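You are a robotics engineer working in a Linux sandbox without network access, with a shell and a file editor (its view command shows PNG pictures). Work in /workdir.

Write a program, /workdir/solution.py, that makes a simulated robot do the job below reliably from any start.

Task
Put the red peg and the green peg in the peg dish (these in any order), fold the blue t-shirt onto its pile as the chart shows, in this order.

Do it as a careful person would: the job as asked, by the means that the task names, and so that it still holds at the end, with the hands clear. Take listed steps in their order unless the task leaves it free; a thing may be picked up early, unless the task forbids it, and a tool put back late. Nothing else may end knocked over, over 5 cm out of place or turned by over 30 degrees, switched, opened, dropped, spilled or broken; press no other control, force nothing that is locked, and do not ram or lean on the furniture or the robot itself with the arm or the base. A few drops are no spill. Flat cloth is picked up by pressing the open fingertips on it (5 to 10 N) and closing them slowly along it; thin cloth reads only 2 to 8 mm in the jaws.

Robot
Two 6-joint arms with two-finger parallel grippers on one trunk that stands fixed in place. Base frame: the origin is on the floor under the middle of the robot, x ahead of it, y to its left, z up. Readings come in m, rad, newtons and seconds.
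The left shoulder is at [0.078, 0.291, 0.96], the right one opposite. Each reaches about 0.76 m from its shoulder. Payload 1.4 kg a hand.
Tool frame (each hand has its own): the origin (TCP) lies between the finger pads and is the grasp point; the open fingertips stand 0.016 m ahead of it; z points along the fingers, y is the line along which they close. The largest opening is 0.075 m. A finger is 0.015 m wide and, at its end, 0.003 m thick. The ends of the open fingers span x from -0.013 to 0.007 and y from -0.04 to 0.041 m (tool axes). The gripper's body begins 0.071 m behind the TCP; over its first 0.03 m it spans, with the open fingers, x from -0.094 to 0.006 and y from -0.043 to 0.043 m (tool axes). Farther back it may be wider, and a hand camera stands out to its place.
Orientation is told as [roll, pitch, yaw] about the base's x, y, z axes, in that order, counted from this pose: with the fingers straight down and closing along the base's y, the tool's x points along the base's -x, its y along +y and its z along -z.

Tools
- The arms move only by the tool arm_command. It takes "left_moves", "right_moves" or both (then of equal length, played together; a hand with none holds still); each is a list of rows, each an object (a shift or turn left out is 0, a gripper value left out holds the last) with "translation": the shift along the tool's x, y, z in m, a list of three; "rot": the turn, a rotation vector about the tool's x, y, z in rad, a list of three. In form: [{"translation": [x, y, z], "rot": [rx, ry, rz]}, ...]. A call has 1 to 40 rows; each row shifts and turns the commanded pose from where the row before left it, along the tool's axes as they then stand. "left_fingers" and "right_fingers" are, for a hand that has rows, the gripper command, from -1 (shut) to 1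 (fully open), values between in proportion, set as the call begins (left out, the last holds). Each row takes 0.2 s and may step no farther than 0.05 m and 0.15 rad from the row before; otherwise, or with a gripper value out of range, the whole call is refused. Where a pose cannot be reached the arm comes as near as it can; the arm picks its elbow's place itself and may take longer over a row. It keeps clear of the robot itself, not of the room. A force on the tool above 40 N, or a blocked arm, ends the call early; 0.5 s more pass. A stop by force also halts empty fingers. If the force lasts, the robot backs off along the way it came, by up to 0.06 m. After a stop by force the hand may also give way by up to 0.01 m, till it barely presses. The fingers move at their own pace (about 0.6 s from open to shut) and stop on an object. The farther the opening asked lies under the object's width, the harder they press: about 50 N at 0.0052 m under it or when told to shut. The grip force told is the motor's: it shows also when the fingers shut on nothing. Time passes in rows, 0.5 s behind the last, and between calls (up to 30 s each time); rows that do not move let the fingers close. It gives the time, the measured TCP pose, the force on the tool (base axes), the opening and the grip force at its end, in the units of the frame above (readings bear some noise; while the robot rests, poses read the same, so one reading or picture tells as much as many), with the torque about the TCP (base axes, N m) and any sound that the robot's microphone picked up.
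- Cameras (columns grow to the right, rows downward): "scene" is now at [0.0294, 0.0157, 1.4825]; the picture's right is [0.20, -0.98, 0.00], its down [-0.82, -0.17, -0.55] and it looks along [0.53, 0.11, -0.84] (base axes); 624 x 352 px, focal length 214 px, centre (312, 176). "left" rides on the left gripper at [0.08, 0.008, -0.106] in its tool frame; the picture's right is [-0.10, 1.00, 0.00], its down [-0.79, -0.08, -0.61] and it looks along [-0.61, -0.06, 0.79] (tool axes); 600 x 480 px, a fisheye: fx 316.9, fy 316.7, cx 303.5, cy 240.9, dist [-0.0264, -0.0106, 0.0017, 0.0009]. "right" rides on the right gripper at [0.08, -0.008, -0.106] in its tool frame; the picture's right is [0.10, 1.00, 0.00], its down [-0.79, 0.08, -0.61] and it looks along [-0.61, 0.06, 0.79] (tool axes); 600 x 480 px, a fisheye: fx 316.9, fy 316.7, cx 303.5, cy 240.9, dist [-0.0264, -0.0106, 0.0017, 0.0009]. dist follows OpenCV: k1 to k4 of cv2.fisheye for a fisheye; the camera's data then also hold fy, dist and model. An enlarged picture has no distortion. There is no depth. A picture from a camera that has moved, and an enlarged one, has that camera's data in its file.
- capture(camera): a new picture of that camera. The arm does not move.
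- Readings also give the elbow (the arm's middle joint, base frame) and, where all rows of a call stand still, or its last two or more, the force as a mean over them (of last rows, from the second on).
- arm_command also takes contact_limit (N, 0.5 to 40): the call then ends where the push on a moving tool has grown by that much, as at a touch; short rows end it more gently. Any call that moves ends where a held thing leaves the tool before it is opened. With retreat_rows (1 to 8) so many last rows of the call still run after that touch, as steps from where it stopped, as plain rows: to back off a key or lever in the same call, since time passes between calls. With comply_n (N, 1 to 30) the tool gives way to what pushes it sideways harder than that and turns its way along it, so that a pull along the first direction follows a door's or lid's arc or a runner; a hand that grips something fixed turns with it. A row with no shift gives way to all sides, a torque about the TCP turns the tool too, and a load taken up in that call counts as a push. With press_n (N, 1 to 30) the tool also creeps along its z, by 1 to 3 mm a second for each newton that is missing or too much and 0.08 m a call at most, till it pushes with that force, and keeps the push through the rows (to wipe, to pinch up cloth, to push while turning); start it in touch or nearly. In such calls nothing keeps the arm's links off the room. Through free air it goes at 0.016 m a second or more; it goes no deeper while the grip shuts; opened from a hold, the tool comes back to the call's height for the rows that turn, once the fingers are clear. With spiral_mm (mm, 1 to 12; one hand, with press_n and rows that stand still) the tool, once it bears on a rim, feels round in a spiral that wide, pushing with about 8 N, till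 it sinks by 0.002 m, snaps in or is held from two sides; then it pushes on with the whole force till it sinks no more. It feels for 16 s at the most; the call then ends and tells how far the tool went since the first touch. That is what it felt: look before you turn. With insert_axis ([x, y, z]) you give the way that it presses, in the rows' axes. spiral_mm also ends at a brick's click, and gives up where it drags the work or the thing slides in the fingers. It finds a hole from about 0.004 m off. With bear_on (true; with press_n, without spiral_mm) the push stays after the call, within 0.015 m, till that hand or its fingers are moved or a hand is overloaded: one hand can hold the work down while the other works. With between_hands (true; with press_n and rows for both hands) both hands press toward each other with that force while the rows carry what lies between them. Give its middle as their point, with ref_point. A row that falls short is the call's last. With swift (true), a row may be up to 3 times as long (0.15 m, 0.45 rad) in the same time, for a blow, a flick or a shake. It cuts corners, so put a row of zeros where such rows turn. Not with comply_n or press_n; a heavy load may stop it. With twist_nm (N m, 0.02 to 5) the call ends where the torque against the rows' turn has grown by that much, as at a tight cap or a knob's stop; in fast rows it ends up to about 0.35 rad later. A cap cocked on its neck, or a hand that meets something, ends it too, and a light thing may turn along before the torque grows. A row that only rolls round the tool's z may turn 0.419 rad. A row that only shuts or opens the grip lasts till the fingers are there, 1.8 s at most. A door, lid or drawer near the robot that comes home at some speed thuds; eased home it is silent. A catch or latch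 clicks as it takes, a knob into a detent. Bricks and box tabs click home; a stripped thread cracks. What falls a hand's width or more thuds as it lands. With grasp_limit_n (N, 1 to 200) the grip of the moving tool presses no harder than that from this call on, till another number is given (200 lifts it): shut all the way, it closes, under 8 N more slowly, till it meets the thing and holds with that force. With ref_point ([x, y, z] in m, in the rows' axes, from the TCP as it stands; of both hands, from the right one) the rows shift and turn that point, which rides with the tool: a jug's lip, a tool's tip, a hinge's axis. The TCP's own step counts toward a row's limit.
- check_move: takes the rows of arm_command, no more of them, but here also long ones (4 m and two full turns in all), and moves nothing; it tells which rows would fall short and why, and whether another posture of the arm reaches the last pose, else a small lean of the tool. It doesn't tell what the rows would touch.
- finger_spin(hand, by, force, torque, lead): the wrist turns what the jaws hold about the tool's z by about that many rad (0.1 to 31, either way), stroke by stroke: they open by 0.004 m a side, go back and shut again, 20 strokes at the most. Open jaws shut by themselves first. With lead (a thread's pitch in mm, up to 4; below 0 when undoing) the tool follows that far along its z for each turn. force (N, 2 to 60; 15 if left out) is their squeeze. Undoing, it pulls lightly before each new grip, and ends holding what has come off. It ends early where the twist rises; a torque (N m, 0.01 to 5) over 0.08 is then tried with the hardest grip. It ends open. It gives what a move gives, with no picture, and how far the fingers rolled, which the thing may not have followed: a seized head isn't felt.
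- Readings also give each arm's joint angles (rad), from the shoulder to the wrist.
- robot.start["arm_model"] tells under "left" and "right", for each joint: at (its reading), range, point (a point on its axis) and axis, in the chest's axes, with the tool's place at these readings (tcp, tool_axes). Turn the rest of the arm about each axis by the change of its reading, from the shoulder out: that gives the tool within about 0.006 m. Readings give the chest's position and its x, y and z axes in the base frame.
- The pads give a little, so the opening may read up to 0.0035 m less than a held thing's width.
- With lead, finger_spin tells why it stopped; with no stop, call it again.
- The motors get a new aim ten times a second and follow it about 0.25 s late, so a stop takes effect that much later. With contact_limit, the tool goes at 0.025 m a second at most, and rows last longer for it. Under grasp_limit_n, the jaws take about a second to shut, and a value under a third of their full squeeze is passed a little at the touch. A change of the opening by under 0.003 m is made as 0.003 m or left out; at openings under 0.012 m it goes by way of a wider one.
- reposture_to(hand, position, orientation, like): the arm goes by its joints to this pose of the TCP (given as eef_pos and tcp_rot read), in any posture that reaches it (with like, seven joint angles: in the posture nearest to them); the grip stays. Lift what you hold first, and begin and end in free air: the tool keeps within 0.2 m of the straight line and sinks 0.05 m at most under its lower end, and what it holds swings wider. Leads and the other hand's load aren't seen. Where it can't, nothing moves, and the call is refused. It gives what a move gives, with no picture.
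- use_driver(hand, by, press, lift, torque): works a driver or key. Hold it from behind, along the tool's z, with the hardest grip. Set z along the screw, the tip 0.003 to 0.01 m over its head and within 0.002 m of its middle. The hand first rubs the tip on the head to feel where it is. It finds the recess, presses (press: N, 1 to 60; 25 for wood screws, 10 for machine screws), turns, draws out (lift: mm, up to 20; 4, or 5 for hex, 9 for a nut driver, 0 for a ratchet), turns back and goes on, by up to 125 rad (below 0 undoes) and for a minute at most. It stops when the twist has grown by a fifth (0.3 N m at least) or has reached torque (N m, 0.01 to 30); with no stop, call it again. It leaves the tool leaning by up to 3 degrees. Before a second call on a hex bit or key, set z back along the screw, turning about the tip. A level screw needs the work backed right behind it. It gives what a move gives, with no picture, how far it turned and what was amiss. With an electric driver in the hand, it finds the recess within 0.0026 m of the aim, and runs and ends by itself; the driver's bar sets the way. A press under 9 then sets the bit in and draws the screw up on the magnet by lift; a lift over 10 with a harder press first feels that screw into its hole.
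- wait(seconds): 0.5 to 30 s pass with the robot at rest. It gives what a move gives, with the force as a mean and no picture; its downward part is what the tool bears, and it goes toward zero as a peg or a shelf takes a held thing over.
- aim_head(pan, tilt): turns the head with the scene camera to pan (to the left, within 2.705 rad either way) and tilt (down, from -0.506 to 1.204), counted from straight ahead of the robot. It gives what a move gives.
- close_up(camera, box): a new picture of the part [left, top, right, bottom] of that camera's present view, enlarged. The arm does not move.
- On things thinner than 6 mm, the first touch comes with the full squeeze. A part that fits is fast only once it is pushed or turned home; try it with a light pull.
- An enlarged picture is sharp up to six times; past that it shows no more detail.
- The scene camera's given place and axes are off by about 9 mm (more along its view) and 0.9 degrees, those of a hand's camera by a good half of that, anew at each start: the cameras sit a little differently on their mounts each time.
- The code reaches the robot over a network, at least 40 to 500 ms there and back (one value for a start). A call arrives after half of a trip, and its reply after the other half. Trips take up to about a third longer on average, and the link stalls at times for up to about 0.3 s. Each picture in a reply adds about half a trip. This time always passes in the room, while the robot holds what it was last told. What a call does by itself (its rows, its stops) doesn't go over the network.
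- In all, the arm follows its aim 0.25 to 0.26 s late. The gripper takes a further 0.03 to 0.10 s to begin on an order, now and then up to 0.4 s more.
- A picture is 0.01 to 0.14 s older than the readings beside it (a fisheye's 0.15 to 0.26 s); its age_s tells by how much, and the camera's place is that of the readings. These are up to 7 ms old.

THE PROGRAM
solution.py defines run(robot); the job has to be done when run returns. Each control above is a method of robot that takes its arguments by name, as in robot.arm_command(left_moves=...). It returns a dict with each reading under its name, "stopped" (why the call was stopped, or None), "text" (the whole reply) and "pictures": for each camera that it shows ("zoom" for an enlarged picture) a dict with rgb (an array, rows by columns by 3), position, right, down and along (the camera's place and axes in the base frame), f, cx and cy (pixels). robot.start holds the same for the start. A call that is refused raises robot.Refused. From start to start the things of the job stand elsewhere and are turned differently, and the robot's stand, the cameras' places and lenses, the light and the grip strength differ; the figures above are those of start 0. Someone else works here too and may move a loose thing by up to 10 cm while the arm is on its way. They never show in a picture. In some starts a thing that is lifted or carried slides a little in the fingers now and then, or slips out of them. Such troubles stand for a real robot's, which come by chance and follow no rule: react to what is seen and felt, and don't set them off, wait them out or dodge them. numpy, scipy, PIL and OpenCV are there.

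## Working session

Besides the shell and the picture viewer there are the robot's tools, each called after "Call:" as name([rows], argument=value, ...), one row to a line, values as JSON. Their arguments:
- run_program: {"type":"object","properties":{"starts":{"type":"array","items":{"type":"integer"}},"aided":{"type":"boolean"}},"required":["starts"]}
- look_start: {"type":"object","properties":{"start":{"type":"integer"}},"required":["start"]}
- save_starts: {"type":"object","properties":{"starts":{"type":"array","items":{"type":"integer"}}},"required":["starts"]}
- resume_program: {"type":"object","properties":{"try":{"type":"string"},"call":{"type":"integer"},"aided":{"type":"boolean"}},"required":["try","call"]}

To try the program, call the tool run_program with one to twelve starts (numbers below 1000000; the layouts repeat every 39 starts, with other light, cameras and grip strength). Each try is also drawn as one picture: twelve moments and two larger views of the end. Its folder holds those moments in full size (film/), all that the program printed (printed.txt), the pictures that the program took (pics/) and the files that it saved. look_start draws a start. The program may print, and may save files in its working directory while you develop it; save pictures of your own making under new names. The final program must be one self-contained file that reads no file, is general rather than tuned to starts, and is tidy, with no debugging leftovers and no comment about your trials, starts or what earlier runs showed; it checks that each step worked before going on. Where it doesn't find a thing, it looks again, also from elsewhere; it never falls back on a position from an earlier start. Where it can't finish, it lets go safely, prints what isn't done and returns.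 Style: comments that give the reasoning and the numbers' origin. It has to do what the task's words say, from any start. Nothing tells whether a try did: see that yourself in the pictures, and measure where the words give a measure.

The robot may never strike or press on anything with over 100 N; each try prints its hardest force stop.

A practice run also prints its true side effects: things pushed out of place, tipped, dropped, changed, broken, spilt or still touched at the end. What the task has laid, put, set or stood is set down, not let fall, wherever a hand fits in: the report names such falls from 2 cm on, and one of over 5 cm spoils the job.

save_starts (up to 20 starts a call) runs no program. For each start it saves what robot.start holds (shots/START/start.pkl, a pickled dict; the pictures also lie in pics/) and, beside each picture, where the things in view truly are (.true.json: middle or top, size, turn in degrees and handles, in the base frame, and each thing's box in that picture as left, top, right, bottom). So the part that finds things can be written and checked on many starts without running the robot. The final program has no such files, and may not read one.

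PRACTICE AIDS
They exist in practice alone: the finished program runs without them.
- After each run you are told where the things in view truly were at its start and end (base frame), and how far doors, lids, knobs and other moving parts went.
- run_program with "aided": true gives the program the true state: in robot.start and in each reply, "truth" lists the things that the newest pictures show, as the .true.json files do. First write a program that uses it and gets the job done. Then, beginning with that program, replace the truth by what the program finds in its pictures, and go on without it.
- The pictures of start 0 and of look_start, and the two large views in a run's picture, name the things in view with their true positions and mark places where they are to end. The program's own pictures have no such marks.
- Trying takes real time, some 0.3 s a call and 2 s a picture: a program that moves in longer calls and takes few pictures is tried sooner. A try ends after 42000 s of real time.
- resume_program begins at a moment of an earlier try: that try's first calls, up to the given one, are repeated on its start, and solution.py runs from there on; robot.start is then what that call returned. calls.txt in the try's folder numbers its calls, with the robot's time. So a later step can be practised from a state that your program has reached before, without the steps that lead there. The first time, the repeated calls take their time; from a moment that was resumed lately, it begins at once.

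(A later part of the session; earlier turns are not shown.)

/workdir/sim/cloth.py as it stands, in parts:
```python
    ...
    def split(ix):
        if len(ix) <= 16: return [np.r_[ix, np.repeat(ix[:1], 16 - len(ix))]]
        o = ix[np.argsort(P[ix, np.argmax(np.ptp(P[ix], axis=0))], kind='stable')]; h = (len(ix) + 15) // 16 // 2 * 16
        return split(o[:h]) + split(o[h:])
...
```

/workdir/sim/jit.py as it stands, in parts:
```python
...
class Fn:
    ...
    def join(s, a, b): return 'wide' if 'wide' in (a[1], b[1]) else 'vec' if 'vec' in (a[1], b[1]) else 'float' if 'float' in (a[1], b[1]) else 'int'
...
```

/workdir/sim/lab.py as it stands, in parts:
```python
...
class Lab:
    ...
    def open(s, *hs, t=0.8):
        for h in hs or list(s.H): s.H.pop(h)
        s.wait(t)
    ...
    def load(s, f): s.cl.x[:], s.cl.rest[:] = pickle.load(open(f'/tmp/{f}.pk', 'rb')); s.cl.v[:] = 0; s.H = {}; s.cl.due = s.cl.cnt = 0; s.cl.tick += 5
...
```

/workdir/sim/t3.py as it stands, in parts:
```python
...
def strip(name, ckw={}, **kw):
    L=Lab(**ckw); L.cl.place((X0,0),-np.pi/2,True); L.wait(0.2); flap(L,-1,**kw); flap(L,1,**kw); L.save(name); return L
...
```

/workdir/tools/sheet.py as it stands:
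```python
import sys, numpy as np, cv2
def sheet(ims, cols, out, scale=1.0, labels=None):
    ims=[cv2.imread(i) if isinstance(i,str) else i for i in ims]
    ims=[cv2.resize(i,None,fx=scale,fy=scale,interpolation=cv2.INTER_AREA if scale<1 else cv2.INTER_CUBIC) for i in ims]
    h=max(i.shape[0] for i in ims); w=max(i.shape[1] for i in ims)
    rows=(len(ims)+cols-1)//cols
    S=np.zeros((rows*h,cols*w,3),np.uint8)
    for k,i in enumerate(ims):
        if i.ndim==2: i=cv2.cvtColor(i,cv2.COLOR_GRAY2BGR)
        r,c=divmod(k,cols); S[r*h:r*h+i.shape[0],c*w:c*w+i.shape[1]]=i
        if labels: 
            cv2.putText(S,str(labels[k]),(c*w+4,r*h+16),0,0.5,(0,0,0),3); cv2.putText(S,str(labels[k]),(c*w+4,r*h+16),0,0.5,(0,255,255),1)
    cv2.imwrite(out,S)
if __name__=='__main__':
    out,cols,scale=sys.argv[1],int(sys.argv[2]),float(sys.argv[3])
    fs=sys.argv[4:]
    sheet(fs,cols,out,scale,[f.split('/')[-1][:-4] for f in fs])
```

View /workdir/view/a.png

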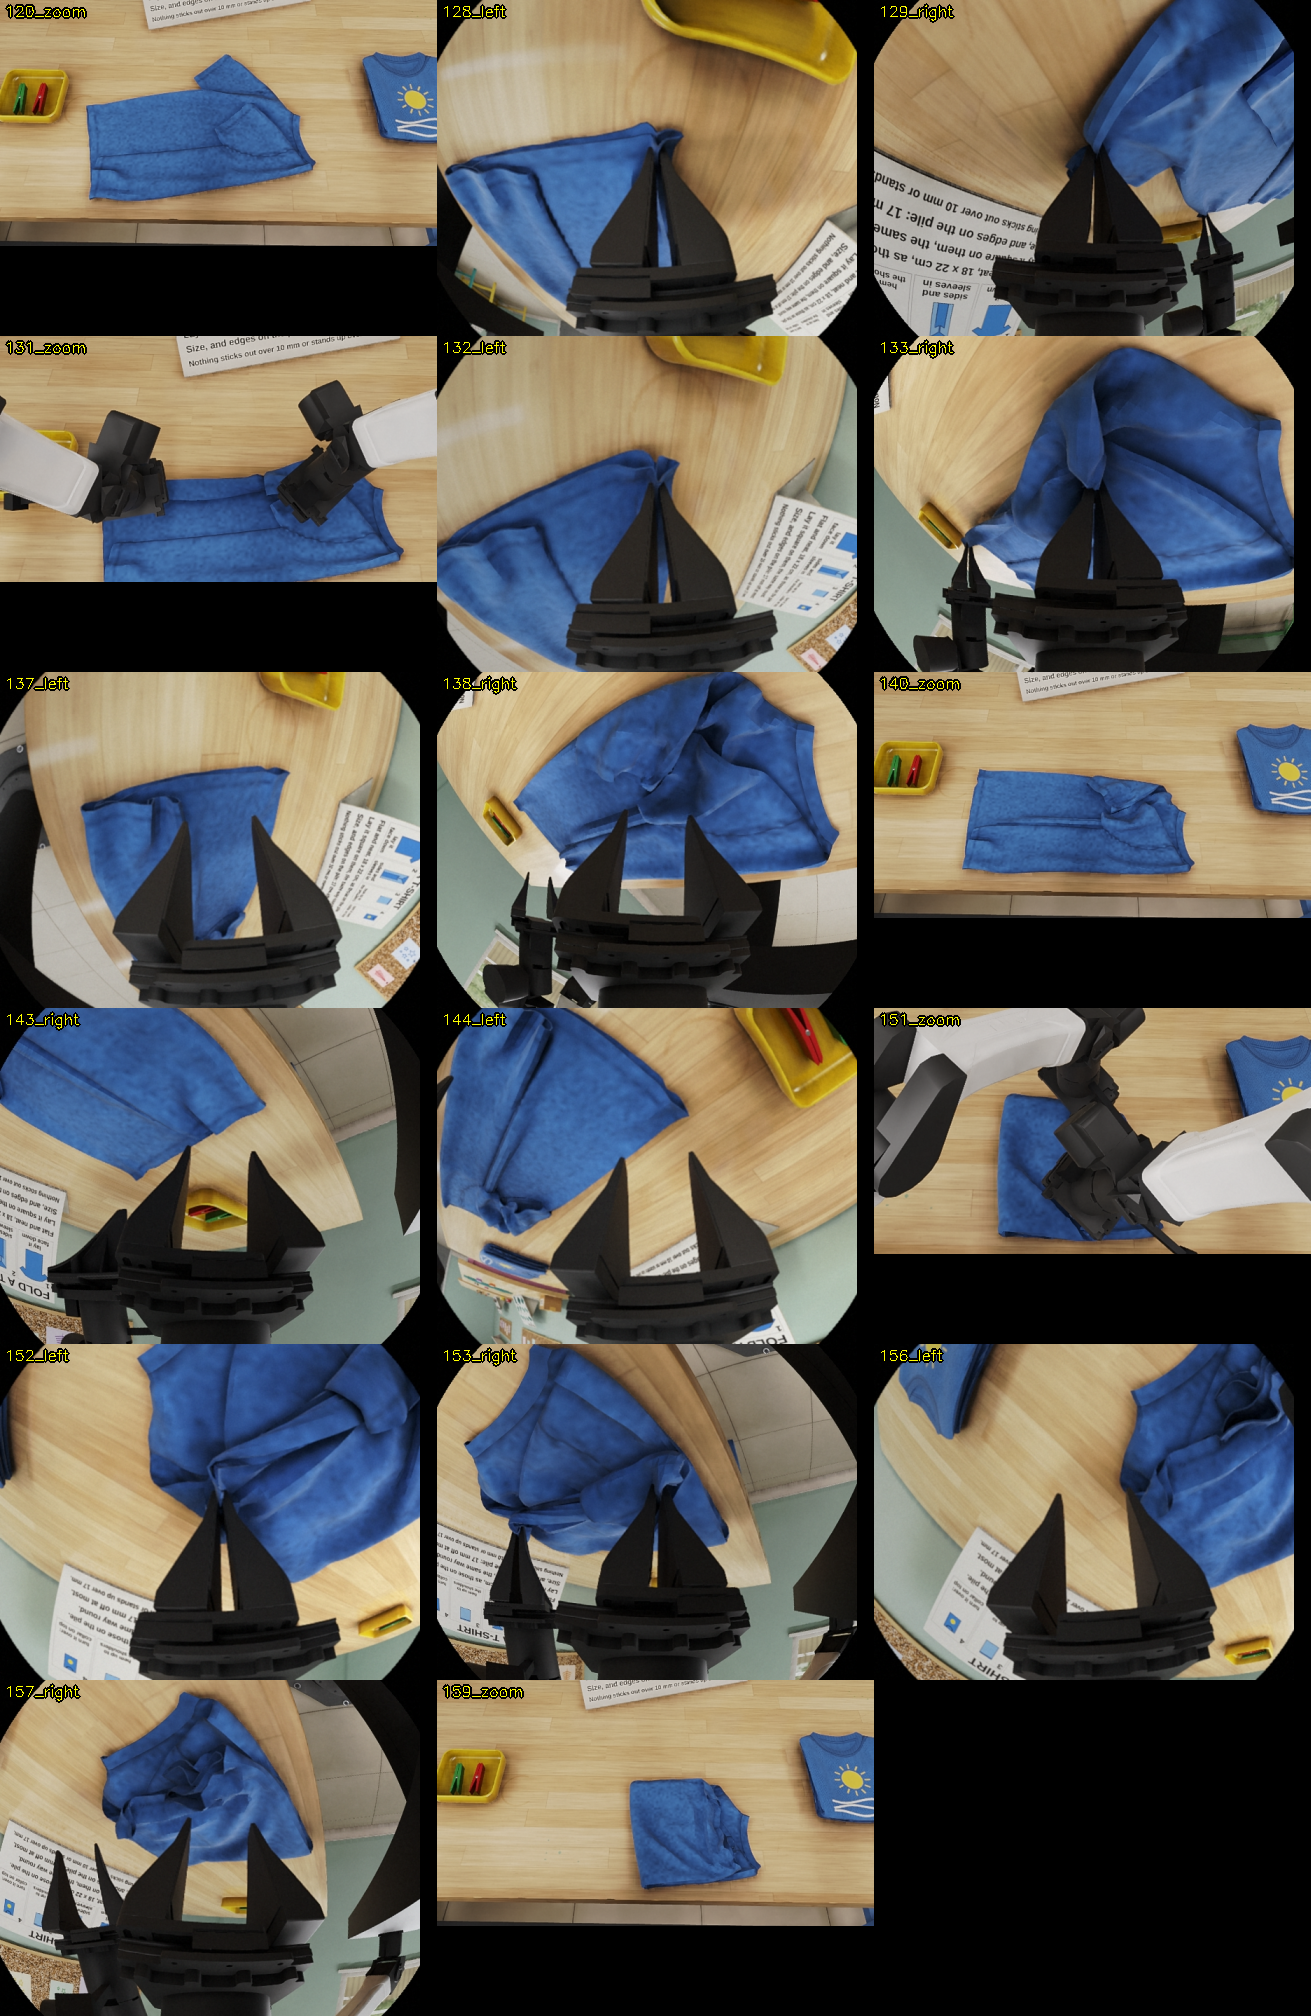

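```bash
cd /workdir && ls runs/029_start46/pics | grep png | awk -F_ '$1>=190 && $1<=230' | tr '\n' ' '; python tools/sheet.py view/a.png 4 0.54 $(ls runs/029_start46/pics/*.png | awk -F'[/_]' '$5>=192 && $5<=229'); grep -n "TRUE" runs/029_start46/log.txt | sed -n 19,28p | cut -c1-330
for s in 63 52 69 66 48 46 55; do echo == $s; grep -E "hover|ROUND|TRUE hung|lie:" runs/029_start$s/log.txt | python -c "
import sys,re,numpy as np
for l in sys.stdin:
    l=l.strip('# \n')
    if l.startswith('hover'): m=l.split(); print('h%s'%m[1], 'c%.0f'%(float(m[-3])%180), end=' ')
    elif l.startswith('TRUE'):
        d=eval(re.search(r'\{.*\}',l)[0]); t=np.array([[float(x) for x in s.split()] for s in re.findall(r'\[([^\]]*)\]',l.split('tips')[1])]); c=np.array(d['own_corners']+[d['neck']]); D=np.linalg.norm(c[None]-t[:,None],axis=-1); last='[%s]'%' '.join('%s%.0f'%('HHCCN'[D[h].argmin()],1000*D[h].min()) for h in (0,1))
    elif l.startswith('ROUND neigh'): print('nb',end=' ')
    elif l.startswith('ROUND'): print(last,l.split()[1],end=' | ')
    else: print('LIE',l.split()[2])
"; echo; done
```

```text
191_zoom.png 192_zoom.png 195_right.png 196_left.png 199_right.png 200_left.png 202_zoom.png 203_left.png 204_right.png 208_left.png 209_right.png 211_zoom.png 213_left.png 214_right.png 217_left.png 218_right.png 221_zoom.png 222_left.png 223_right.png 226_left.png 227_right.png 229_zoom.png 230_zoom.png 570:   # TRUE seen {'own_corners': [[0.364, -0.143, 0.78], [0.581, -0.193, 0.742], [0.679, 0.151, 0.747], [0.485, 0.098, 0.752]], 'neck': [0.425, 0.221, 0.742], 'lies_open': 0.73, 'top_z': 0.784, 'size': None, 'centre': [0.467, 0.023, 0.746], 'yaw': None} tips [0.164 0.475 1.027] [ 0.162 -0.474  1.022]
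603:   # TRUE hung {'own_corners': [[0.698, -0.238, 0.873], [0.726, -0.229, 1.026], [0.801, 0.091, 0.957], [0.676, 0.088, 0.77]], 'neck': [0.753, 0.182, 0.998], 'lies_open': 0.22, 'top_z': 1.093, 'size': None, 'centre': [0.721, -0.007, 0.974], 'yaw': None} tips [0.746 0.157 1.085] [ 0.719 -0.206  1.086]
610:   # TRUE laid {'own_corners': [[0.512, -0.223, 0.742], [0.394, -0.206, 0.747], [0.503, 0.132, 0.755], [0.656, 0.097, 0.744]], 'neck': [0.431, 0.216, 0.742], 'lies_open': 0.67, 'top_z': 0.773, 'size': None, 'centre': [0.448, 0.015, 0.746], 'yaw': None} tips [0.366 0.185 0.757] [ 0.346 -0.181  0.76 ]
626:   # TRUE seen {'own_corners': [[0.512, -0.223, 0.742], [0.395, -0.204, 0.747], [0.503, 0.132, 0.754], [0.656, 0.097, 0.744]], 'neck': [0.432, 0.216, 0.742], 'lies_open': 0.7, 'top_z': 0.767, 'size': None, 'centre': [0.448, 0.015, 0.745], 'yaw': None} tips [0.164 0.475 1.023] [ 0.163 -0.471  1.023]
629:   # TRUE seen {'own_corners': [[0.512, -0.223, 0.742], [0.395, -0.204, 0.747], [0.503, 0.132, 0.754], [0.656, 0.097, 0.744]], 'neck': [0.432, 0.216, 0.742], 'lies_open': 0.7, 'top_z': 0.767, 'size': None, 'centre': [0.448, 0.015, 0.745], 'yaw': None} tips [0.164 0.475 1.023] [ 0.163 -0.471  1.023]
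662:   # TRUE folded {'own_corners': [[0.532, -0.221, 0.763], [0.427, -0.211, 0.747], [0.506, 0.131, 0.751], [0.463, 0.079, 0.766]], 'neck': [0.43, 0.21, 0.742], 'lies_open': 0.52, 'top_z': 0.788, 'size': None, 'centre': [0.441, 0.012, 0.748], 'yaw': None} tips [0.47  0.103 0.757] [ 0.532 -0.189  0.759]
682:   # TRUE seen {'own_corners': [[0.491, -0.209, 0.746], [0.413, -0.202, 0.747], [0.455, 0.146, 0.753], [0.397, 0.081, 0.763]], 'neck': [0.376, 0.215, 0.742], 'lies_open': 0.51, 'top_z': 0.789, 'size': None, 'centre': [0.404, 0.018, 0.747], 'yaw': None} tips [0.164 0.475 1.025] [ 0.164 -0.473  1.027]
715:   # TRUE folded {'own_corners': [[0.453, 0.152, 0.763], [0.335, 0.135, 0.79], [0.456, 0.14, 0.744], [0.391, 0.084, 0.755]], 'neck': [0.377, 0.21, 0.743], 'lies_open': 0.29, 'top_z': 0.792, 'size': None, 'centre': [0.393, 0.087, 0.752], 'yaw': None} tips [0.311 0.133 0.771] [0.462 0.157 0.758]
735:   # TRUE seen {'own_corners': [[0.485, 0.212, 0.753], [0.342, 0.19, 0.759], [0.458, 0.165, 0.746], [0.4, 0.106, 0.756]], 'neck': [0.375, 0.228, 0.742], 'lies_open': 0.3, 'top_z': 0.781, 'size': None, 'centre': [0.4, 0.108, 0.751], 'yaw': None} tips [0.163 0.475 1.023] [ 0.165 -0.476  1.025]
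739:   # TRUE seen {'own_corners': [[0.485, 0.212, 0.753], [0.342, 0.19, 0.759], [0.458, 0.165, 0.746], [0.4, 0.106, 0.756]], 'neck': [0.375, 0.228, 0.742], 'lies_open': 0.3, 'top_z': 0.781, 'size': None, 'centre': [0.4, 0.108, 0.751], 'yaw': None} tips [0.163 0.475 1.023] [ 0.165 -0.476  1.025]
== 63
LIE 0.013
h0 c0 h1 c172 [N27 H50] diagonal | LIE 0.0057
h0 c77 h1 c167 [C44 H22] diagonal | nb h0 c90 [C93 H22] side | LIE 0.0118
h0 c51 h1 c167 [C8 H51] diagonal | nb h0 c90 [N92 H47] side | LIE 0.0121
h0 c64 h1 c167 [C3 H40] diagonal | nb h0 c90 [N92 H39] diagonal | nb h1 c121 [N81 C61] end | h0 c159 [H70 C61] side | LIE 0.009
h1 c129 h0 c13 [H21 C45] diagonal | nb h1 c103 
== 52
LIE 0.0159
h0 c45 h1 c154 [N19 H60] diagonal | LIE 0.0129
h0 c129 h1 c167 [C28 H13] diagonal | nb h0 c90 [N97 H14] side | LIE 0.0125
h0 c152 h1 c167 [C20 C24] side | LIE 0.0112
h1 c89 h0 c13 [N42 H6] diagonal | nb h1 c90 [N40 H24] side | LIE 0.01
h1 c45 h0 c13 [N16 H19] diagonal | nb h1 c154 [N15 C44] end | 
== 69
LIE 0.0134
h1 c141 h0 c13 [C33 C41] side | LIE 0.0114
h1 c90 h0 c166 [C18 H128] diagonal | nb h1 c51 [C12 N88] sleeves | h0 c51 h1 c129 [H38 H6] end | h0 c159 [N36 H27] side | LIE 0.01
h0 c142 h1 c167 [C27 H28] diagonal | nb h0 c90 [N106 H26] side | LIE 0.0125
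h0 c64 h1 c141 [C18 H27] diagonal | nb h0 c57 [C20 H26] end | h1 c9 [C21 N35] end | h0 c171 
== 66
LIE 0.0133
h1 c18 h0 c13 [H19 C26] diagonal | nb h1 c90 [H25 N95] side | LIE 0.0061
h0 c180 h1 c180 LIE 0.0033
LIE 0.0033
h0 c10 h1 c156 h1 c131 h0 c49 LIE 0.0138
h0 c166 h1 c167 [C88 C24] diagonal | nb h0 c13 [C83 C21] diagonal | nb h1 c103 [C84 H23] diagonal | nb h0 c90 [N56 H21] side | LIE 0.0088
h0 c103 h1 c167 [C47 H31] diagonal | nb h0 c90 [N61 H30] side | LIE 0.0083
h0 c90 h1 c172 [C48 H34] diagonal | nb h0 c90 [N66 H33] diagonal | nb h1 c103 
== 48
LIE 0.0133
h0 c39 h1 c2 [N14 H41] diagonal | nb h0 c77 [H28 H37] end | h1 c9 [H20 C25] side | LIE 0.0096
h1 c116 h0 c23 [H20 C10] diagonal | nb h1 c90 [H21 N96] side | LIE 0.0072
h0 c177 h1 c177 LIE 0.0075
h0 c2 h1 c2 LIE 0.0073
h0 c1 h1 c1 LIE 0.0069
h0 c178 h1 c178 LIE 0.0073
h0 c141 h1 c167 [H18 N13] diagonal | nb h0 c90 [H16 N12] diagonal | nb h1 c108 [H31 H39] end | h0 c4 
== 46
LIE 0.0134
h0 c33 h1 c1 [N12 H28] diagonal | nb h0 c77 [H17 H27] end | h1 c176 [H20 C91] side | LIE 0.0094
h1 c116 h0 c13 [H29 C102] diagonal | nb h1 c103 [H11 H23] end | h0 c4 [N88 H25] side | LIE 0.0064
h1 c0 h0 c0 LIE 0.006
LIE 0.0059
h1 c172 h0 c47 h0 c62 h1 c130 LIE 0.0151
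h0 c63 h1 c172 [H175 C25] diagonal | nb h0 c77 [N10 C20] end | h1 c176 [N8 H83] diagonal | nb h0 c77 [H102 H43] side | LIE 0.0127
h0 c128 h1 c167 [C8 C8] diagonal | LIE 0.0125
h0 c141 h1 c167 [C32 C19] diagonal | LIE 0.0087
h1 c95 h0 c13 [C102 H118] diagonal | nb h1 c77 [C84 C14] sleeves | h0 c13 h1 c167 [H55 H44] end | h0 c4 [N100 H40] side | LIE 0.0118
h1 c129 h0 c13 [C104 H76] diagonal | nb h1 c90 [C108 C103] end | LIE picks,
LIE line

== 55
LIE 0.0134
h1 c2 h0 c13 [H26 N30] diagonal | nb h1 c95 [H19 H31] end | h0 c4 [N124 H27] side | LIE 0.0083
h0 c90 h1 c167 [C20 H12] diagonal | nb h0 c90 [N107 H13] diagonal | nb h1 c108 [N86 C49] end | h0 c159 [H84 C56] side | LIE 0.0138
h0 c129 h1 c167 [H65 C46] diagonal | nb h0 c90 [C81 C45] side | LIE 0.015
h0 c89 h1 c167 [H19 C53] diagonal | 
```

View /workdir/view/a.png

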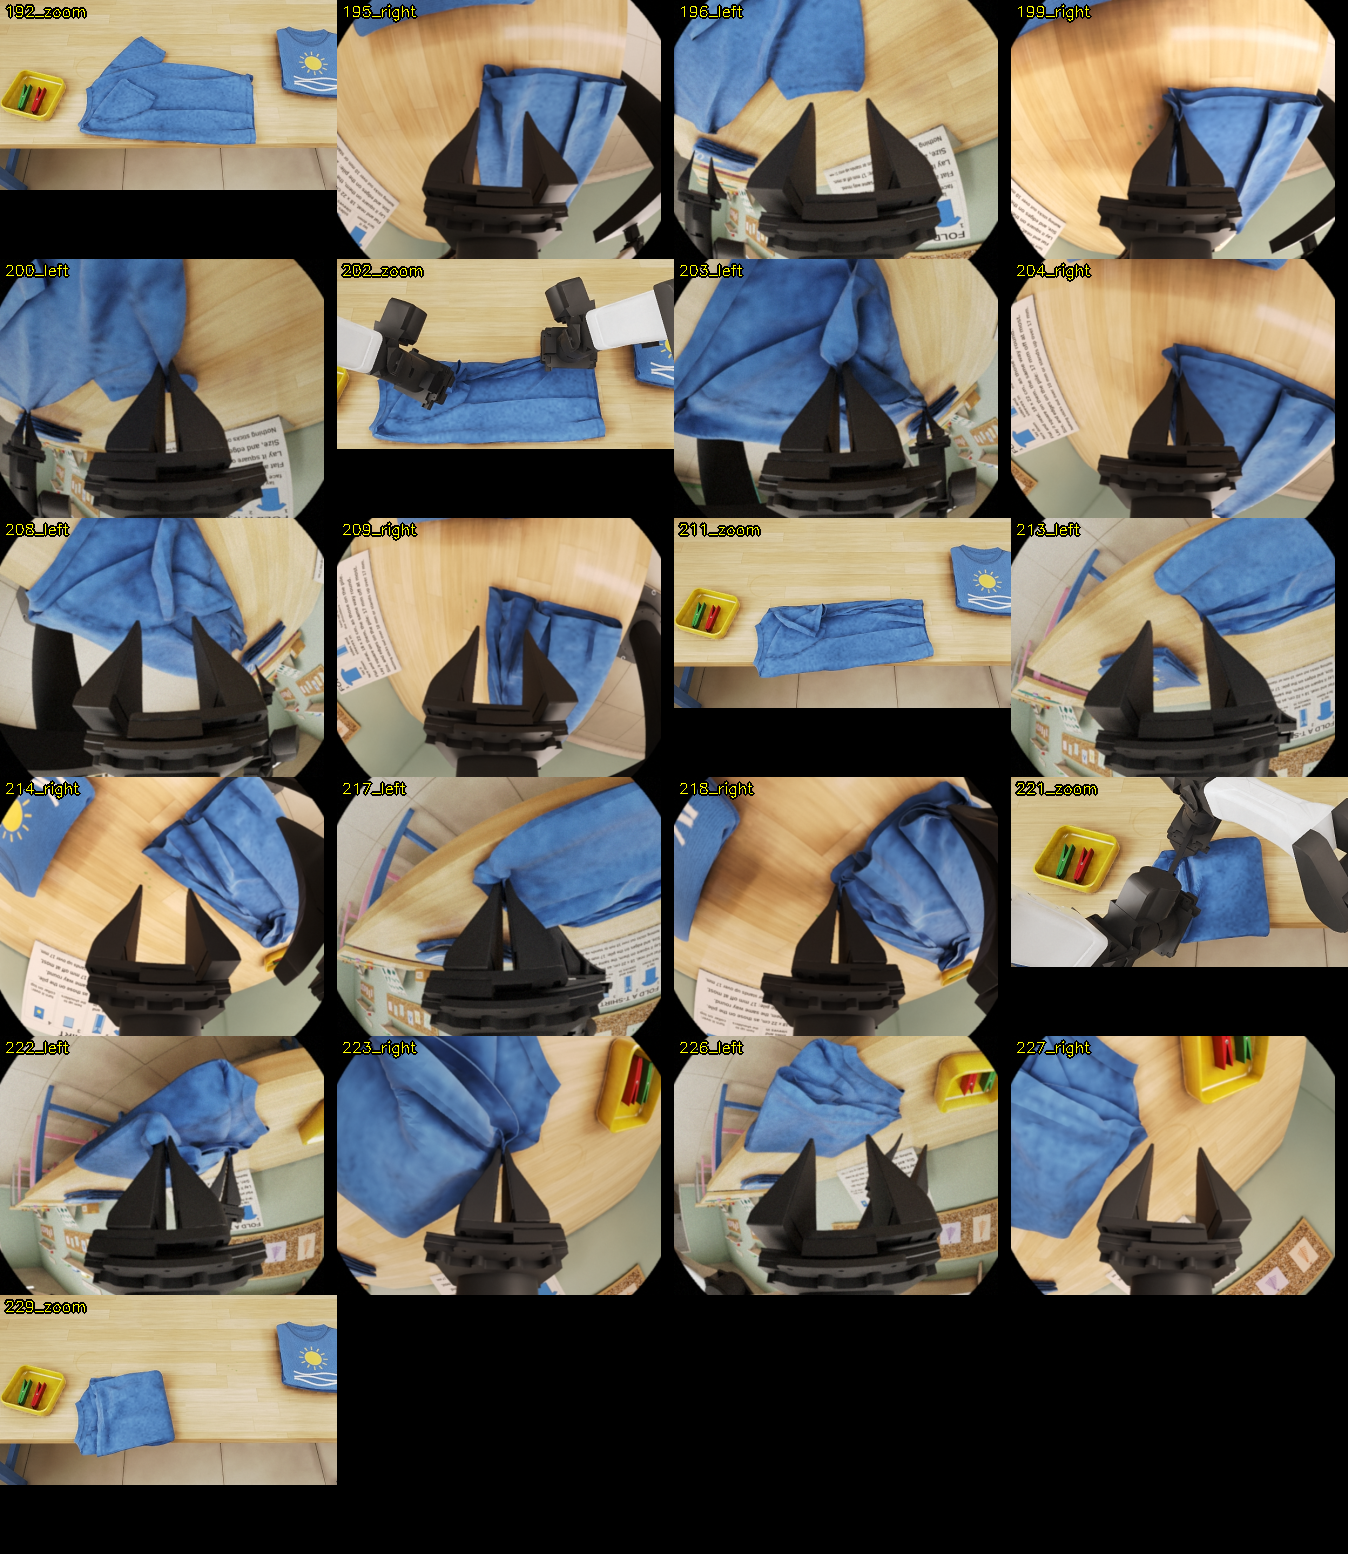

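```bash
cd /workdir && for s in 48 63 52 66 69 55 42 46; do echo == $s; grep -nE -A12 "drag goal" runs/029_start$s/log.txt | grep -E "drag| p=" | cut -c1-130; grep -E "drag short|# pile|push|# dish" runs/029_start$s/log.txt | cut -c1-170; done; grep -n -B12 -A6 "!!.*stop" runs/029_start55/log.txt | cut -c1-260 | head -50
```

```text
== 48
101:   # drag goal [ 0.436 -0.42 ] -27.1916 cost 0.1321 -> 0.028
102-   # drag hand 1 cost 0.0113
105-      r p=[ 0.436 -0.277  0.846] F=[-4.0, 1.1, 0.6] w=0.075
109-      r p=[ 0.435 -0.28   0.792] F=[0.0, 1.1, 5.1] w=0.075
112-      r p=[ 0.43  -0.428  0.79 ] F=[-5.9, 4.9, 6.2] w=0.075
125:   # drag goal [ 0.433 -0.407] -23.6106 cost 0.0328 -> 0.0278
132-      l p=[0.448 0.218 0.827] F=[-3.7, 0.9, -0.1] w=0.0398
   # dish [0.374 0.347] (array([0.376, 0.347]), array([0.122, 0.132]), np.float64(1.4601389208668507))
   # dish [0.375 0.347] (array([0.375, 0.348]), array([0.121, 0.132]), np.float64(1.4876555001978764))
   # pile [ 0.436 -0.28 ] -27.1916 misfit 0.0053
   # dish [0.375 0.349] 85.7218 misfit 0.0046
   # drag short [0.005 0.008 0.002]
   # pile [ 0.433 -0.407] -29.3402 misfit 0.0114
== 63
100:   # drag goal [ 0.544 -0.405] -19.7627 cost 0.1583 -> 0.032
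101-   # drag hand 1 cost 0.0352
104-      r p=[ 0.547 -0.238  0.849] F=[-1.2, -0.1, -1.5] w=0.0749
108-      r p=[ 0.539 -0.242  0.791] F=[5.1, 1.7, 7.8] w=0.0749
111-      r p=[ 0.537 -0.408  0.796] F=[-7.2, 6.9, 8.8] w=0.0746
124:   # drag goal [ 0.541 -0.399] -16.8979 cost 0.033 -> 0.0329
131-      l p=[0.569 0.263 0.825] F=[-7.7, 1.8, 0.9] w=0.0396
   # dish [0.526 0.516] (array([0.534, 0.533]), array([0.128, 0.132]), np.float64(1.5208376884319366))
   # dish [0.525 0.512] (array([0.532, 0.528]), array([0.128, 0.132]), np.float64(1.5707963267948966))
   # pile [ 0.544 -0.245] -19.7627 misfit 0.0047
   # dish [0.529 0.516] 89.2838 misfit 0.0065
   # drag short [ 0.002  0.005 -0.005]
   # pile [ 0.531 -0.399] -16.8979 misfit 0.0045
== 52
142:   # drag goal [ 0.416 -0.376] 1.147 cost 0.189 -> 0.038
143-   # drag hand 1 cost 0.0034
146-      r p=[ 0.418 -0.183  0.845] F=[-5.1, -1.4, -0.6] w=0.075
150-      r p=[ 0.415 -0.185  0.793] F=[-0.6, -0.3, 5.8] w=0.075
153-      r p=[ 0.415 -0.387  0.793] F=[-2.0, 4.6, 5.9] w=0.0747
166:   # drag goal [ 0.415 -0.376] -0.2854 cost 0.0385 -> 0.0385
173-      l p=[0.413 0.136 0.826] F=[-5.5, 2.9, 0.5] w=0.0397
   # dish [0.353 0.49 ] (array([0.37 , 0.491]), array([0.121, 0.129]), np.float64(2.0344439174356084))
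   # dish [0.353 0.489] (array([0.369, 0.489]), array([0.121, 0.128]), np.float64(2.0344439174356084))
   # pile [ 0.416 -0.186] 1.147 misfit 0.0049
   # dish [0.355 0.493] 114.4164 misfit 0.0066
   # drag short [-0.001  0.012 -0.   ]
   # pile [ 0.415 -0.376] -0.2854 misfit 0.0045
== 66
121:   # drag goal [ 0.478 -0.414] -22.185 cost 0.1621 -> 0.034
122-   # drag hand 1 cost 0.0111
125-      r p=[ 0.485 -0.241  0.85 ] F=[-6.6, -0.4, -0.7] w=0.0751
129-      r p=[ 0.479 -0.244  0.791] F=[-0.5, -0.1, 6.9] w=0.0747
132-      r p=[ 0.474 -0.424  0.793] F=[-6.0, 5.1, 7.2] w=0.0747
145:   # drag goal [ 0.474 -0.409] -22.9012 cost 0.0393 -> 0.0332
152-      r p=[ 0.513 -0.033  0.822] F=[-1.7, -0.4, -0.3] w=0.04
   # dish [0.466 0.389] (array([0.472, 0.379]), array([0.12, 0.13]), np.float64(1.5707963267948966))
   # dish [0.466 0.389] (array([0.46 , 0.377]), array([0.116, 0.122]), np.float64(1.5707963267948966))
   # pile [ 0.478 -0.244] -22.185 misfit 0.0061
   # dish [0.47  0.391] 90.0 misfit 0.0057
   # drag short [ 0.004  0.009 -0.001]
   # pile [ 0.464 -0.399] 0.0171 misfit 0.0059
== 69
   # dish [0.42  0.273] (array([0.42 , 0.261]), array([0.122, 0.132]), np.float64(1.405647316012467))
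   # dish [0.42  0.272] (array([0.43 , 0.259]), array([0.145, 0.155]), np.float64(2.9764436428073635))
   # pile [ 0.51  -0.379] -0.9345 misfit 0.0052
   # dish [0.42  0.275] 79.3804 misfit 0.0045
   # push dish side 0 slant 0.0 way 0.0729 turn 0.0 expect [0.433 0.347] hand 0 opening 0.075 short None
   # dish [0.437 0.351] 76.5156 misfit 0.0053
== 55
   # dish [0.418 0.112] (array([0.404, 0.093]), array([0.132, 0.134]), np.float64(2.601174218073908))
   # dish [0.418 0.112] (array([0.401, 0.109]), array([0.13 , 0.136]), np.float64(2.677944230711241))
   # pile [ 0.469 -0.547] -1.1327 misfit 0.0052
   # dish [0.419 0.113] 152.7188 misfit 0.0046
   # push dish side 3 slant 0.125 way 0.22 turn 0.0 expect [0.495 0.32 ] hand 0 opening 0.075 short None
   # dish [0.475 0.244] 157.7321 misfit 0.0061
   # push dish side 3 slant 0.125 way 0.1266 turn 0.0 expect [0.508 0.366] hand 0 opening 0.075 short 0.03
   # dish [0.526 0.392] 159.8807 misfit 0.0062
== 42
   # dish [0.269 0.136] (array([0.279, 0.124]), array([0.122, 0.132]), np.float64(1.5707963267948966))
   # dish [0.269 0.136] (array([0.272, 0.138]), array([0.126, 0.136]), np.float64(1.6814537327229426))
   # pile [ 0.364 -0.472] -1.9028 misfit 0.0046
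   # dish [0.271 0.135] 97.8412 misfit 0.0042
   # push dish side 0 slant -0.125 way 0.22 turn -18.9076 expect [0.304 0.353] hand 0 opening 0.075 short None
   # dish [0.264 0.359] 83.947 misfit 0.0051
   # push dish side 0 slant -0.25 way 0.1669 turn 0.0 expect [0.322 0.515] hand 0 opening 0.075 short -0.0114
   # dish [0.278 0.505] 88.2442 misfit 0.0063
   # push dish side 3 slant 0.125 way 0.042 turn 3.6055 expect [0.32  0.511] hand 0 opening 0.075 short None
   # dish [0.298 0.509] 93.9983 misfit 0.0064
   # push dish side 2 slant 0.25 way 0.0961 turn 0.0 expect [0.328 0.417] hand 0 opening 0.075 short None
   # dish [0.31  0.437] 97.5793 misfit 0.0059
== 46
   # dish [0.463 0.345] (array([0.45 , 0.357]), array([0.128, 0.139]), np.float64(1.2490461202228098))
   # dish [0.463 0.346] (array([0.445, 0.357]), array([0.125, 0.136]), np.float64(1.2490467860130825))
   # pile [ 0.567 -0.391] -7.2635 misfit 0.0048
   # dish [0.468 0.35 ] 73.8151 misfit 0.006
100-   # dish [0.419 0.113] 152.7188 misfit 0.0046
101-   # stage [0.38 0.  ] -0.0 cost 0.0243
102- 33 t=None cpu 0.2 real 2 close_up camera=scene box=[156, 119, 467, 288]
103-   # TRUE seen {'own_corners': [[0.449, -0.202, 0.741], [0.422, -0.141, 0.741], [0.404, -0.103, 0.745], [0.489, -0.274, 0.741]], 'neck': [0.445, -0.08, 0.741], 'lies_open': 0.24, 'top_z': 0.813, 'size': None, 'centre': [0.432, -0.194, 0.766], 'yaw': None} 
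104-   # push dish side 3 slant 0.125 way 0.22 turn 0.0 expect [0.495 0.32 ] hand 0 opening 0.075 short None
105-   # transit fault 0.0
106- 34 t=44.7 cpu 0.9 real 8 arm_command left_moves=11 left_fingers=1.0 swift=True
107-      l p=[0.382 0.017 0.828] F=[0.4, -1.2, 0.7] w=0.0752
108-   # lag mm [-1. -3.  6.] mrad [ -0.  10.  12. -14.  11.  -6.]
109-   # lead fault 0.0008
110- 35 t=48.4 cpu 0.0 real 11 arm_command left_moves=22
111-      l p=[0.432 0.154 0.76 ] F=[-1.1, 0.3, -0.1] w=0.0752
112:      !! stopped in row 16 (left hand): the force on the tool passed its limit at 40 N (the readings are from after the stop); the commanded pose is now the measured one
113-   # lag mm [ 0. -0. -0.] mrad [0. 0. 0. 0. 0. 0.]
114-   # transit fault 0.0017
115- 36 t=51.3 cpu 0.0 real 7 arm_command left_moves=11 swift=True
116-      l p=[0.162 0.469 1.041] F=[0.4, -0.5, -0.1] w=0.0752
117-   # lag mm [2. 1. 1.] mrad [-20.   3.   3.   5. -15.  -9.]
118- 37 t=None cpu 0.0 real 1 close_up camera=scene box=[117, 114, 295, 269]
```

```bash
cd /workdir && ls runs | tr '\n' ' '; echo; for d in runs/02[0-6]_start*; do if grep -q "drag" $d/log.txt; then echo == $d; grep -E "drag (goal|short)|TRUE.*folded|slab" $d/log.txt | cut -c1-200 | head -14; fi; done | head -120
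```

```text
003_start6 004_start6 005_start0 005_start12 005_start16 005_start17 005_start21 005_start22 005_start23 005_start29 005_start3 005_start33 005_start36 005_start8 006_start2 006_start25 006_start4 006_start5 006_start6 006_start8 007_start2 007_start25 007_start32 007_start38 007_start4 007_start5 008_start1 008_start10 008_start14 008_start15 008_start7 008_start9 009_start1 009_start10 009_start14 009_start15 009_start7 009_start9 010_start11 010_start13 010_start18 010_start19 010_start2 010_start20 010_start24 010_start25 010_start26 010_start4 010_start5 010_start6 011_start20 011_start22 011_start27 011_start28 011_start30 011_start31 011_start32 011_start34 011_start35 011_start37 011_start38 011_start8 012_start13 012_start15 012_start19 012_start2 012_start20 012_start5 013_start2 014_start5 015_start19 016_start19 017_start19 018_start19 019_start19 020_start19 020_start20 020_start21 021_start19 022_start12 022_start16 022_start17 022_start19 022_start28 022_start4 022_start6 022_start7 023_start19 024_start19 025_start19 026_start19 026_start20 026_start21 027_start19 028_start10 028_start13 028_start2 028_start24 028_start30 028_start5 028_start8 028_start9 029_start42 029_start46 029_start48 029_start52 029_start55 029_start63 029_start66 029_start69 
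== runs/025_start19
   # TRUE folded {'own_corners': [[0.338, 0.23, 0.748], [0.451, 0.233, 0.761], [0.445, -0.086, 0.76], [0.429, -0.113, 0.745]], 'neck': [0.383, -0.189, 0.742], 'lies_open': 0.54, 'top_z': 0.782, 'size'
   # TRUE folded {'own_corners': [[0.331, -0.112, 0.794], [0.438, -0.114, 0.777], [0.429, -0.081, 0.75], [0.432, -0.107, 0.745]], 'neck': [0.385, -0.182, 0.742], 'lies_open': 0.27, 'top_z': 0.798, 'si
   # drag goal [ 0.402 -0.325] -7.7047 cost 0.181 -> 0.0845
   # drag short [ 0.007 -0.022 -0.   ]
   # drag goal [ 0.405 -0.316] 3.0383 cost 0.0986 -> 0.068
   # drag short [ 0.003  0.011 -0.   ]
   # drag goal [ 0.406 -0.311] 1.6059 cost 0.078 -> 0.0676
    fold_shirt(body, stage); slabs(body)
```

```bash
cd /workdir && python - <<'E'
import pickle,numpy as np
L=pickle.load(open('sim/layouts.pkl','rb'))
np.set_printoptions(precision=2,suppress=True)
it=L.items() if isinstance(L,dict) else enumerate(L)
for k,l in it: print(k,{a:(np.round(b,2).tolist() if not isinstance(b,(str,dict)) and np.size(b)<5 else '..') for a,b in l.items() if a in('pile','dish','shirt','front','heap','edge')})
print(l.keys())
E
```

```text
0 {'front': [0.01, 0.38], 'dish': [0.53, 0.28, -1.08], 'pile': [0.6, -0.37, -1.54], 'heap': [0.59, -0.12, 1.39]}
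12 {'front': [0.0, 0.1], 'dish': [0.3, 0.39, 2.41], 'pile': [0.41, -0.12, -1.45], 'heap': [0.4, 0.12, 1.26]}
16 {'front': [0.01, 0.22], 'dish': [0.4, 0.11, -0.49], 'pile': [0.45, -0.55, -1.57], 'heap': [0.43, -0.19, 1.46]}
17 {'front': [-0.01, 0.23], 'dish': [0.48, 0.23, -1.57], 'pile': [0.56, -0.49, -1.83], 'heap': [0.44, -0.1, 1.64]}
21 {'front': [0.0, 0.1], 'dish': [0.34, 0.39, -2.95], 'pile': [0.46, -0.1, -1.61], 'heap': [0.36, 0.13, 1.62]}
22 {'front': [-0.78, 0.15], 'dish': [0.61, 0.2, 0.17], 'pile': [0.11, -0.41, -2.46], 'heap': [0.42, -0.19, 0.7]}
23 {'front': [-0.78, 0.24], 'dish': [0.68, 0.11, 2.9], 'pile': [0.24, -0.45, -2.08], 'heap': [0.46, -0.23, 0.78]}
29 {'front': [-0.78, 0.34], 'dish': [0.64, 0.02, 1.11], 'pile': [0.17, -0.65, -2.44], 'heap': [0.51, -0.35, 0.66]}
3 {'front': [0.0, 0.19], 'dish': [0.28, 0.13, 1.69], 'pile': [0.37, -0.47, -1.62], 'heap': [0.42, -0.11, 1.63]}
33 {'front': [-0.79, 0.22], 'dish': [0.49, -0.06, 2.72], 'pile': [0.16, -0.51, -2.5], 'heap': [0.36, -0.34, 0.85]}
36 {'front': [-0.01, 0.22], 'dish': [0.48, 0.23, -1.57], 'pile': [0.39, -0.52, -2.01], 'heap': [0.41, -0.16, 1.6]}
8 {'front': [-0.01, 0.18], 'dish': [0.25, 0.53, -1.69], 'pile': [0.42, -0.22, -1.34], 'heap': [0.45, 0.16, 1.58]}
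1 {'front': [0.01, 0.34], 'dish': [0.45, 0.46, -3.09], 'pile': [0.52, -0.21, -1.64], 'heap': [0.6, 0.18, 1.84]}
10 {'front': [-0.01, 0.26], 'dish': [0.34, 0.44, 1.24], 'pile': [0.56, -0.24, -1.15], 'heap': [0.49, 0.16, 1.88]}
14 {'front': [0.02, 0.2], 'dish': [0.36, 0.56, 1.62], 'pile': [0.36, -0.25, -1.78], 'heap': [0.44, 0.17, 1.52]}
15 {'front': [-0.02, 0.25], 'dish': [0.48, 0.33, -1.57], 'pile': [0.46, -0.39, -1.54], 'heap': [0.39, -0.05, 1.75]}
7 {'front': [-0.01, 0.33], 'dish': [0.46, 0.35, 1.31], 'pile': [0.56, -0.38, -1.68], 'heap': [0.57, -0.11, 1.55]}
9 {'front': [0.0, 0.21], 'dish': [0.38, 0.35, 1.5], 'pile': [0.46, -0.29, -2.04], 'heap': [0.49, 0.11, 1.62]}
11 {'front': [0.03, 0.21], 'dish': [0.36, 0.47, 0.03], 'pile': [0.41, -0.15, -1.27], 'heap': [0.46, 0.09, 1.26]}
13 {'front': [0.0, 0.23], 'dish': [0.37, 0.49, 2.01], 'pile': [0.43, -0.19, -1.55], 'heap': [0.49, 0.04, 1.95]}
18 {'front': [0.0, 0.1], 'dish': [0.38, 0.53, -1.57], 'pile': [0.42, -0.14, -1.27], 'heap': [0.41, 0.11, 1.44]}
19 {'front': [-0.01, 0.24], 'dish': [0.48, 0.33, -1.57], 'pile': [0.48, -0.41, -2.09], 'heap': [0.46, 0.0, 1.23]}
2 {'front': [0.0, 0.24], 'dish': [0.48, 0.43, -1.57], 'pile': [0.46, -0.34, -1.5], 'heap': [0.46, 0.1, 1.55]}
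20 {'front': [0.0, 0.24], 'dish': [0.36, 0.33, 2.22], 'pile': [0.52, -0.41, -1.59], 'heap': [0.46, -0.08, 1.34]}
24 {'front': [0.01, 0.29], 'dish': [0.53, 0.53, -1.57], 'pile': [0.56, -0.23, -1.88], 'heap': [0.56, 0.17, 1.23]}
25 {'front': [0.0, 0.2], 'dish': [0.43, 0.43, -1.57], 'pile': [0.48, -0.33, -1.45], 'heap': [0.44, 0.13, 1.4]}
26 {'front': [0.0, 0.27], 'dish': [0.42, 0.39, -0.66], 'pile': [0.46, -0.25, -1.34], 'heap': [0.52, 0.06, 1.38]}
4 {'front': [0.01, 0.28], 'dish': [0.45, 0.4, -2.97], 'pile': [0.54, -0.37, -1.76], 'heap': [0.47, -0.05, 1.72]}
5 {'front': [-0.01, 0.22], 'dish': [0.48, 0.43, -1.57], 'pile': [0.47, -0.34, -1.24], 'heap': [0.44, 0.11, 1.38]}
6 {'front': [0.0, 0.3], 'dish': [0.37, 0.46, 0.02], 'pile': [0.64, -0.37, -1.36], 'heap': [0.54, 0.01, 1.99]}
27 {'front': [0.0, 0.24], 'dish': [0.48, 0.38, -1.57], 'pile': [0.51, -0.27, -1.94], 'heap': [0.46, 0.03, 1.39]}
28 {'front': [0.0, 0.29], 'dish': [0.53, 0.38, -1.57], 'pile': [0.65, -0.37, -1.42], 'heap': [0.51, 0.06, 1.84]}
30 {'front': [-0.02, 0.28], 'dish': [0.42, 0.26, -1.73], 'pile': [0.53, -0.4, -1.57], 'heap': [0.51, -0.04, 1.57]}
31 {'front': [0.0, 0.29], 'dish': [0.41, 0.55, -2.29], 'pile': [0.51, -0.25, -1.95], 'heap': [0.56, 0.15, 1.73]}
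32 {'front': [0.0, 0.1], 'dish': [0.38, 0.38, -1.57], 'pile': [0.43, -0.35, -1.54], 'heap': [0.4, -0.02, 1.8]}
34 {'front': [-0.02, 0.28], 'dish': [0.52, 0.5, 1.57], 'pile': [0.57, -0.1, -1.82], 'heap': [0.55, 0.2, 1.75]}
35 {'front': [-0.01, 0.28], 'dish': [0.53, 0.43, -1.57], 'pile': [0.56, -0.34, -1.03], 'heap': [0.49, 0.08, 1.58]}
37 {'front': [0.0, 0.19], 'dish': [0.43, 0.38, -1.57], 'pile': [0.41, -0.38, -1.78], 'heap': [0.45, 0.0, 1.68]}
38 {'front': [0.0, 0.19], 'dish': [0.43, 0.28, -1.57], 'pile': [0.45, -0.42, -1.54], 'heap': [0.43, -0.06, 1.68]}
dict_keys(['front', 'dish', 'pile', 'heap', 'pegs', 'chart'])
```

```bash
cd /workdir && for d in runs/022_start*; do echo == $d; grep -E "^ +#" $d/log.txt | grep -vE "lag|fault|mount|peg|dish" | cut -c1-230 | head -14; done | head -110; cat runs/029_start48/printed.txt | head; ls runs/029_start48
```

```text
== runs/022_start12
   # pile [ 0.409 -0.121] 6.755 [0.191 0.166]
   # GOAL aside
   # push side 3 slant 0.0 way 0.18 turn 0.0 expect [ 0.43 -0.3 ] 6.755 hand 1 opening 0.075 short None
   # pile [ 0.436 -0.296] 4.4631 [0.189 0.159]
   # push side 3 slant -0.2 way 0.077 turn 0.0 expect [ 0.426 -0.372] 4.4631 hand 1 opening 0.075 short -0.0003
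   # pile [ 0.437 -0.375] 2.7443 [0.189 0.158]
   # left over 0.0262
   # GOAL work
   # push side 1 slant 0.0 way 0.18 turn 0.0 expect [ 0.428 -0.195] 2.7443 hand 1 opening 0.075 short None
   # pile [ 0.438 -0.191] 6.182 [0.188 0.166]
   # left over 0.0076
   # GOAL from_home
   # push side 1 slant 0.4 way 0.077 turn 0.0 expect [ 0.401 -0.123] 6.182 hand 1 opening 0.075 short -0.008
   # pile [ 0.417 -0.121] 9.0468 [0.19  0.169]
== runs/022_start16
   # pile [ 0.436 -0.525] -1.2075 [0.185 0.15 ]
   # TRUE [('folded', [0.454, -0.548, 0.771], -90.0), ('folded', [0.465, -0.557, 0.75], -92.0)]
   # TRUE [('folded', [0.454, -0.548, 0.771], -90.0), ('folded', [0.465, -0.557, 0.75], -92.0)]
   # GOAL aside
   # left over 0.0
   # GOAL work
   # push side 1 slant 0.2 way 0.1356 turn 11.6563 expect [ 0.399 -0.395] 10.4488 hand 1 opening 0.0406 short None
   # pile [ 0.422 -0.394] 5.2922 [0.186 0.151]
   # TRUE [('folded', [0.44, -0.413, 0.771], -85.0), ('folded', [0.454, -0.417, 0.75], -86.0)]
   # push side 1 slant 0.6 way 0.0248 turn -2.1331 expect [ 0.407 -0.374] 3.1591 hand 1 opening 0.075 short -0.0059
   # pile [ 0.421 -0.386] 2.5861 [0.186 0.151]
   # TRUE [('folded', [0.439, -0.405, 0.771], -88.0), ('folded', [0.453, -0.413, 0.75], -88.0)]
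   # push side 1 slant 0.6 way 0.0141 turn 0.0 expect [ 0.412 -0.375] 2.5861 hand 1 opening 0.075 short 0.0074
   # pile [ 0.42  -0.358] 6.5968 [0.188 0.16 ]
== runs/022_start17
   # pile [ 0.567 -0.498] -15.6062 [0.18  0.155]
   # TRUE []
   # TRUE []
   # GOAL aside
   # left over 0.0
   # GOAL work
   # push side 1 slant 0.2 way 0.18 turn 30.9397 expect [ 0.532 -0.321] 15.3335 hand 1 opening 0.025 short None
   # pile [ 0.563 -0.31 ] 6.7391 [0.187 0.153]
   # TRUE []
   # push side 3 slant -0.6 way 0.1022 turn 0.0 expect [ 0.515 -0.4  ] 6.7391 hand 1 opening 0.075 short None
   # pile [ 0.538 -0.391] 1.5825 [0.185 0.157]
   # TRUE []
   # push side 1 slant 0.6 way 0.1356 turn 0.0 expect [ 0.459 -0.281] 1.5825 hand 1 opening 0.0406 short -0.0234
   # pile [ 0.53  -0.319] -18.471 [0.181 0.166]
== runs/022_start19
   # pile [ 0.475 -0.416] -31.1045 [0.188 0.167]
   # TRUE [('folded', [0.475, -0.41, 0.771], -120.0), ('folded', [0.479, -0.418, 0.75], -122.0)]
   # TRUE [('folded', [0.475, -0.41, 0.771], -120.0), ('folded', [0.479, -0.418, 0.75], -122.0)]
   # GOAL aside
   # left over 0.0
   # GOAL work
   # push side 1 slant 0.2 way 0.18 turn 30.9397 expect [ 0.488 -0.236] -0.1648 hand 1 opening 0.075 short None
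   # pile [ 0.521 -0.237] 2.127 [0.192 0.164]
   # TRUE []
   # push side 3 slant -0.6 way 0.0329 turn 5.6619 expect [ 0.505 -0.265] 7.7889 hand 1 opening 0.075 short None
   # pile [ 0.52  -0.273] 5.4971 [0.192 0.164]
   # TRUE []
   # push side 1 slant 0.4 way 0.0437 turn 3.7571 expect [ 0.498 -0.236] 9.2542 hand 1 opening 0.075 short -0.0211
   # pile [ 0.508 -0.255] 11.5461 [0.193 0.164]
== runs/022_start28
   # pile [ 0.655 -0.378] 8.3956 [0.191 0.159]
   # TRUE []
   # TRUE []
   # pile [ 0.621 -0.381] 8.3956 [0.192 0.159]
   # TRUE []
   # pile [ 0.607 -0.382] 4.9579 [0.192 0.16 ]
   # TRUE []
== runs/022_start4
   # pile [ 0.538 -0.341] -11.379 [0.182 0.159]
   # shift [-0.004 -0.02 ] misfit 0.0132
   # corner reads 0.0439
   # corner reads 0.023
   # pile [ 0.538 -0.343] -11.379 [0.182 0.161]
   # shift [-0.008 -0.03 ] misfit 0.028
   # corner reads 0.0
   # corner reads 0.0
   # pile [ 0.545 -0.331] -13.0978 [0.187 0.168]
== runs/022_start6
   # pile [ 0.645 -0.358] 10.882 [0.185 0.153]
   # shift [-0.02  -0.018] misfit 0.0217
   # corner reads 0.0459
   # corner reads 0.0204
   # pile [ 0.645 -0.359] 12.6009 [0.186 0.155]
   # shift [-0.018 -0.036] misfit 0.0391
   # corner reads 0.0
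   # corner reads 0.0
   # pile [ 0.646 -0.359] 12.0279 [0.186 0.155]
== runs/022_start7
   # pile [ 0.552 -0.393] -8.0718 [0.181 0.156]
   # pile [ 0.534 -0.392] -9.2177 [0.182 0.156]
   # pile [ 0.523 -0.392] -10.3636 [0.182 0.157]
calls.txt
film
film.png
log.txt
pics
printed.txt
solution.py
```

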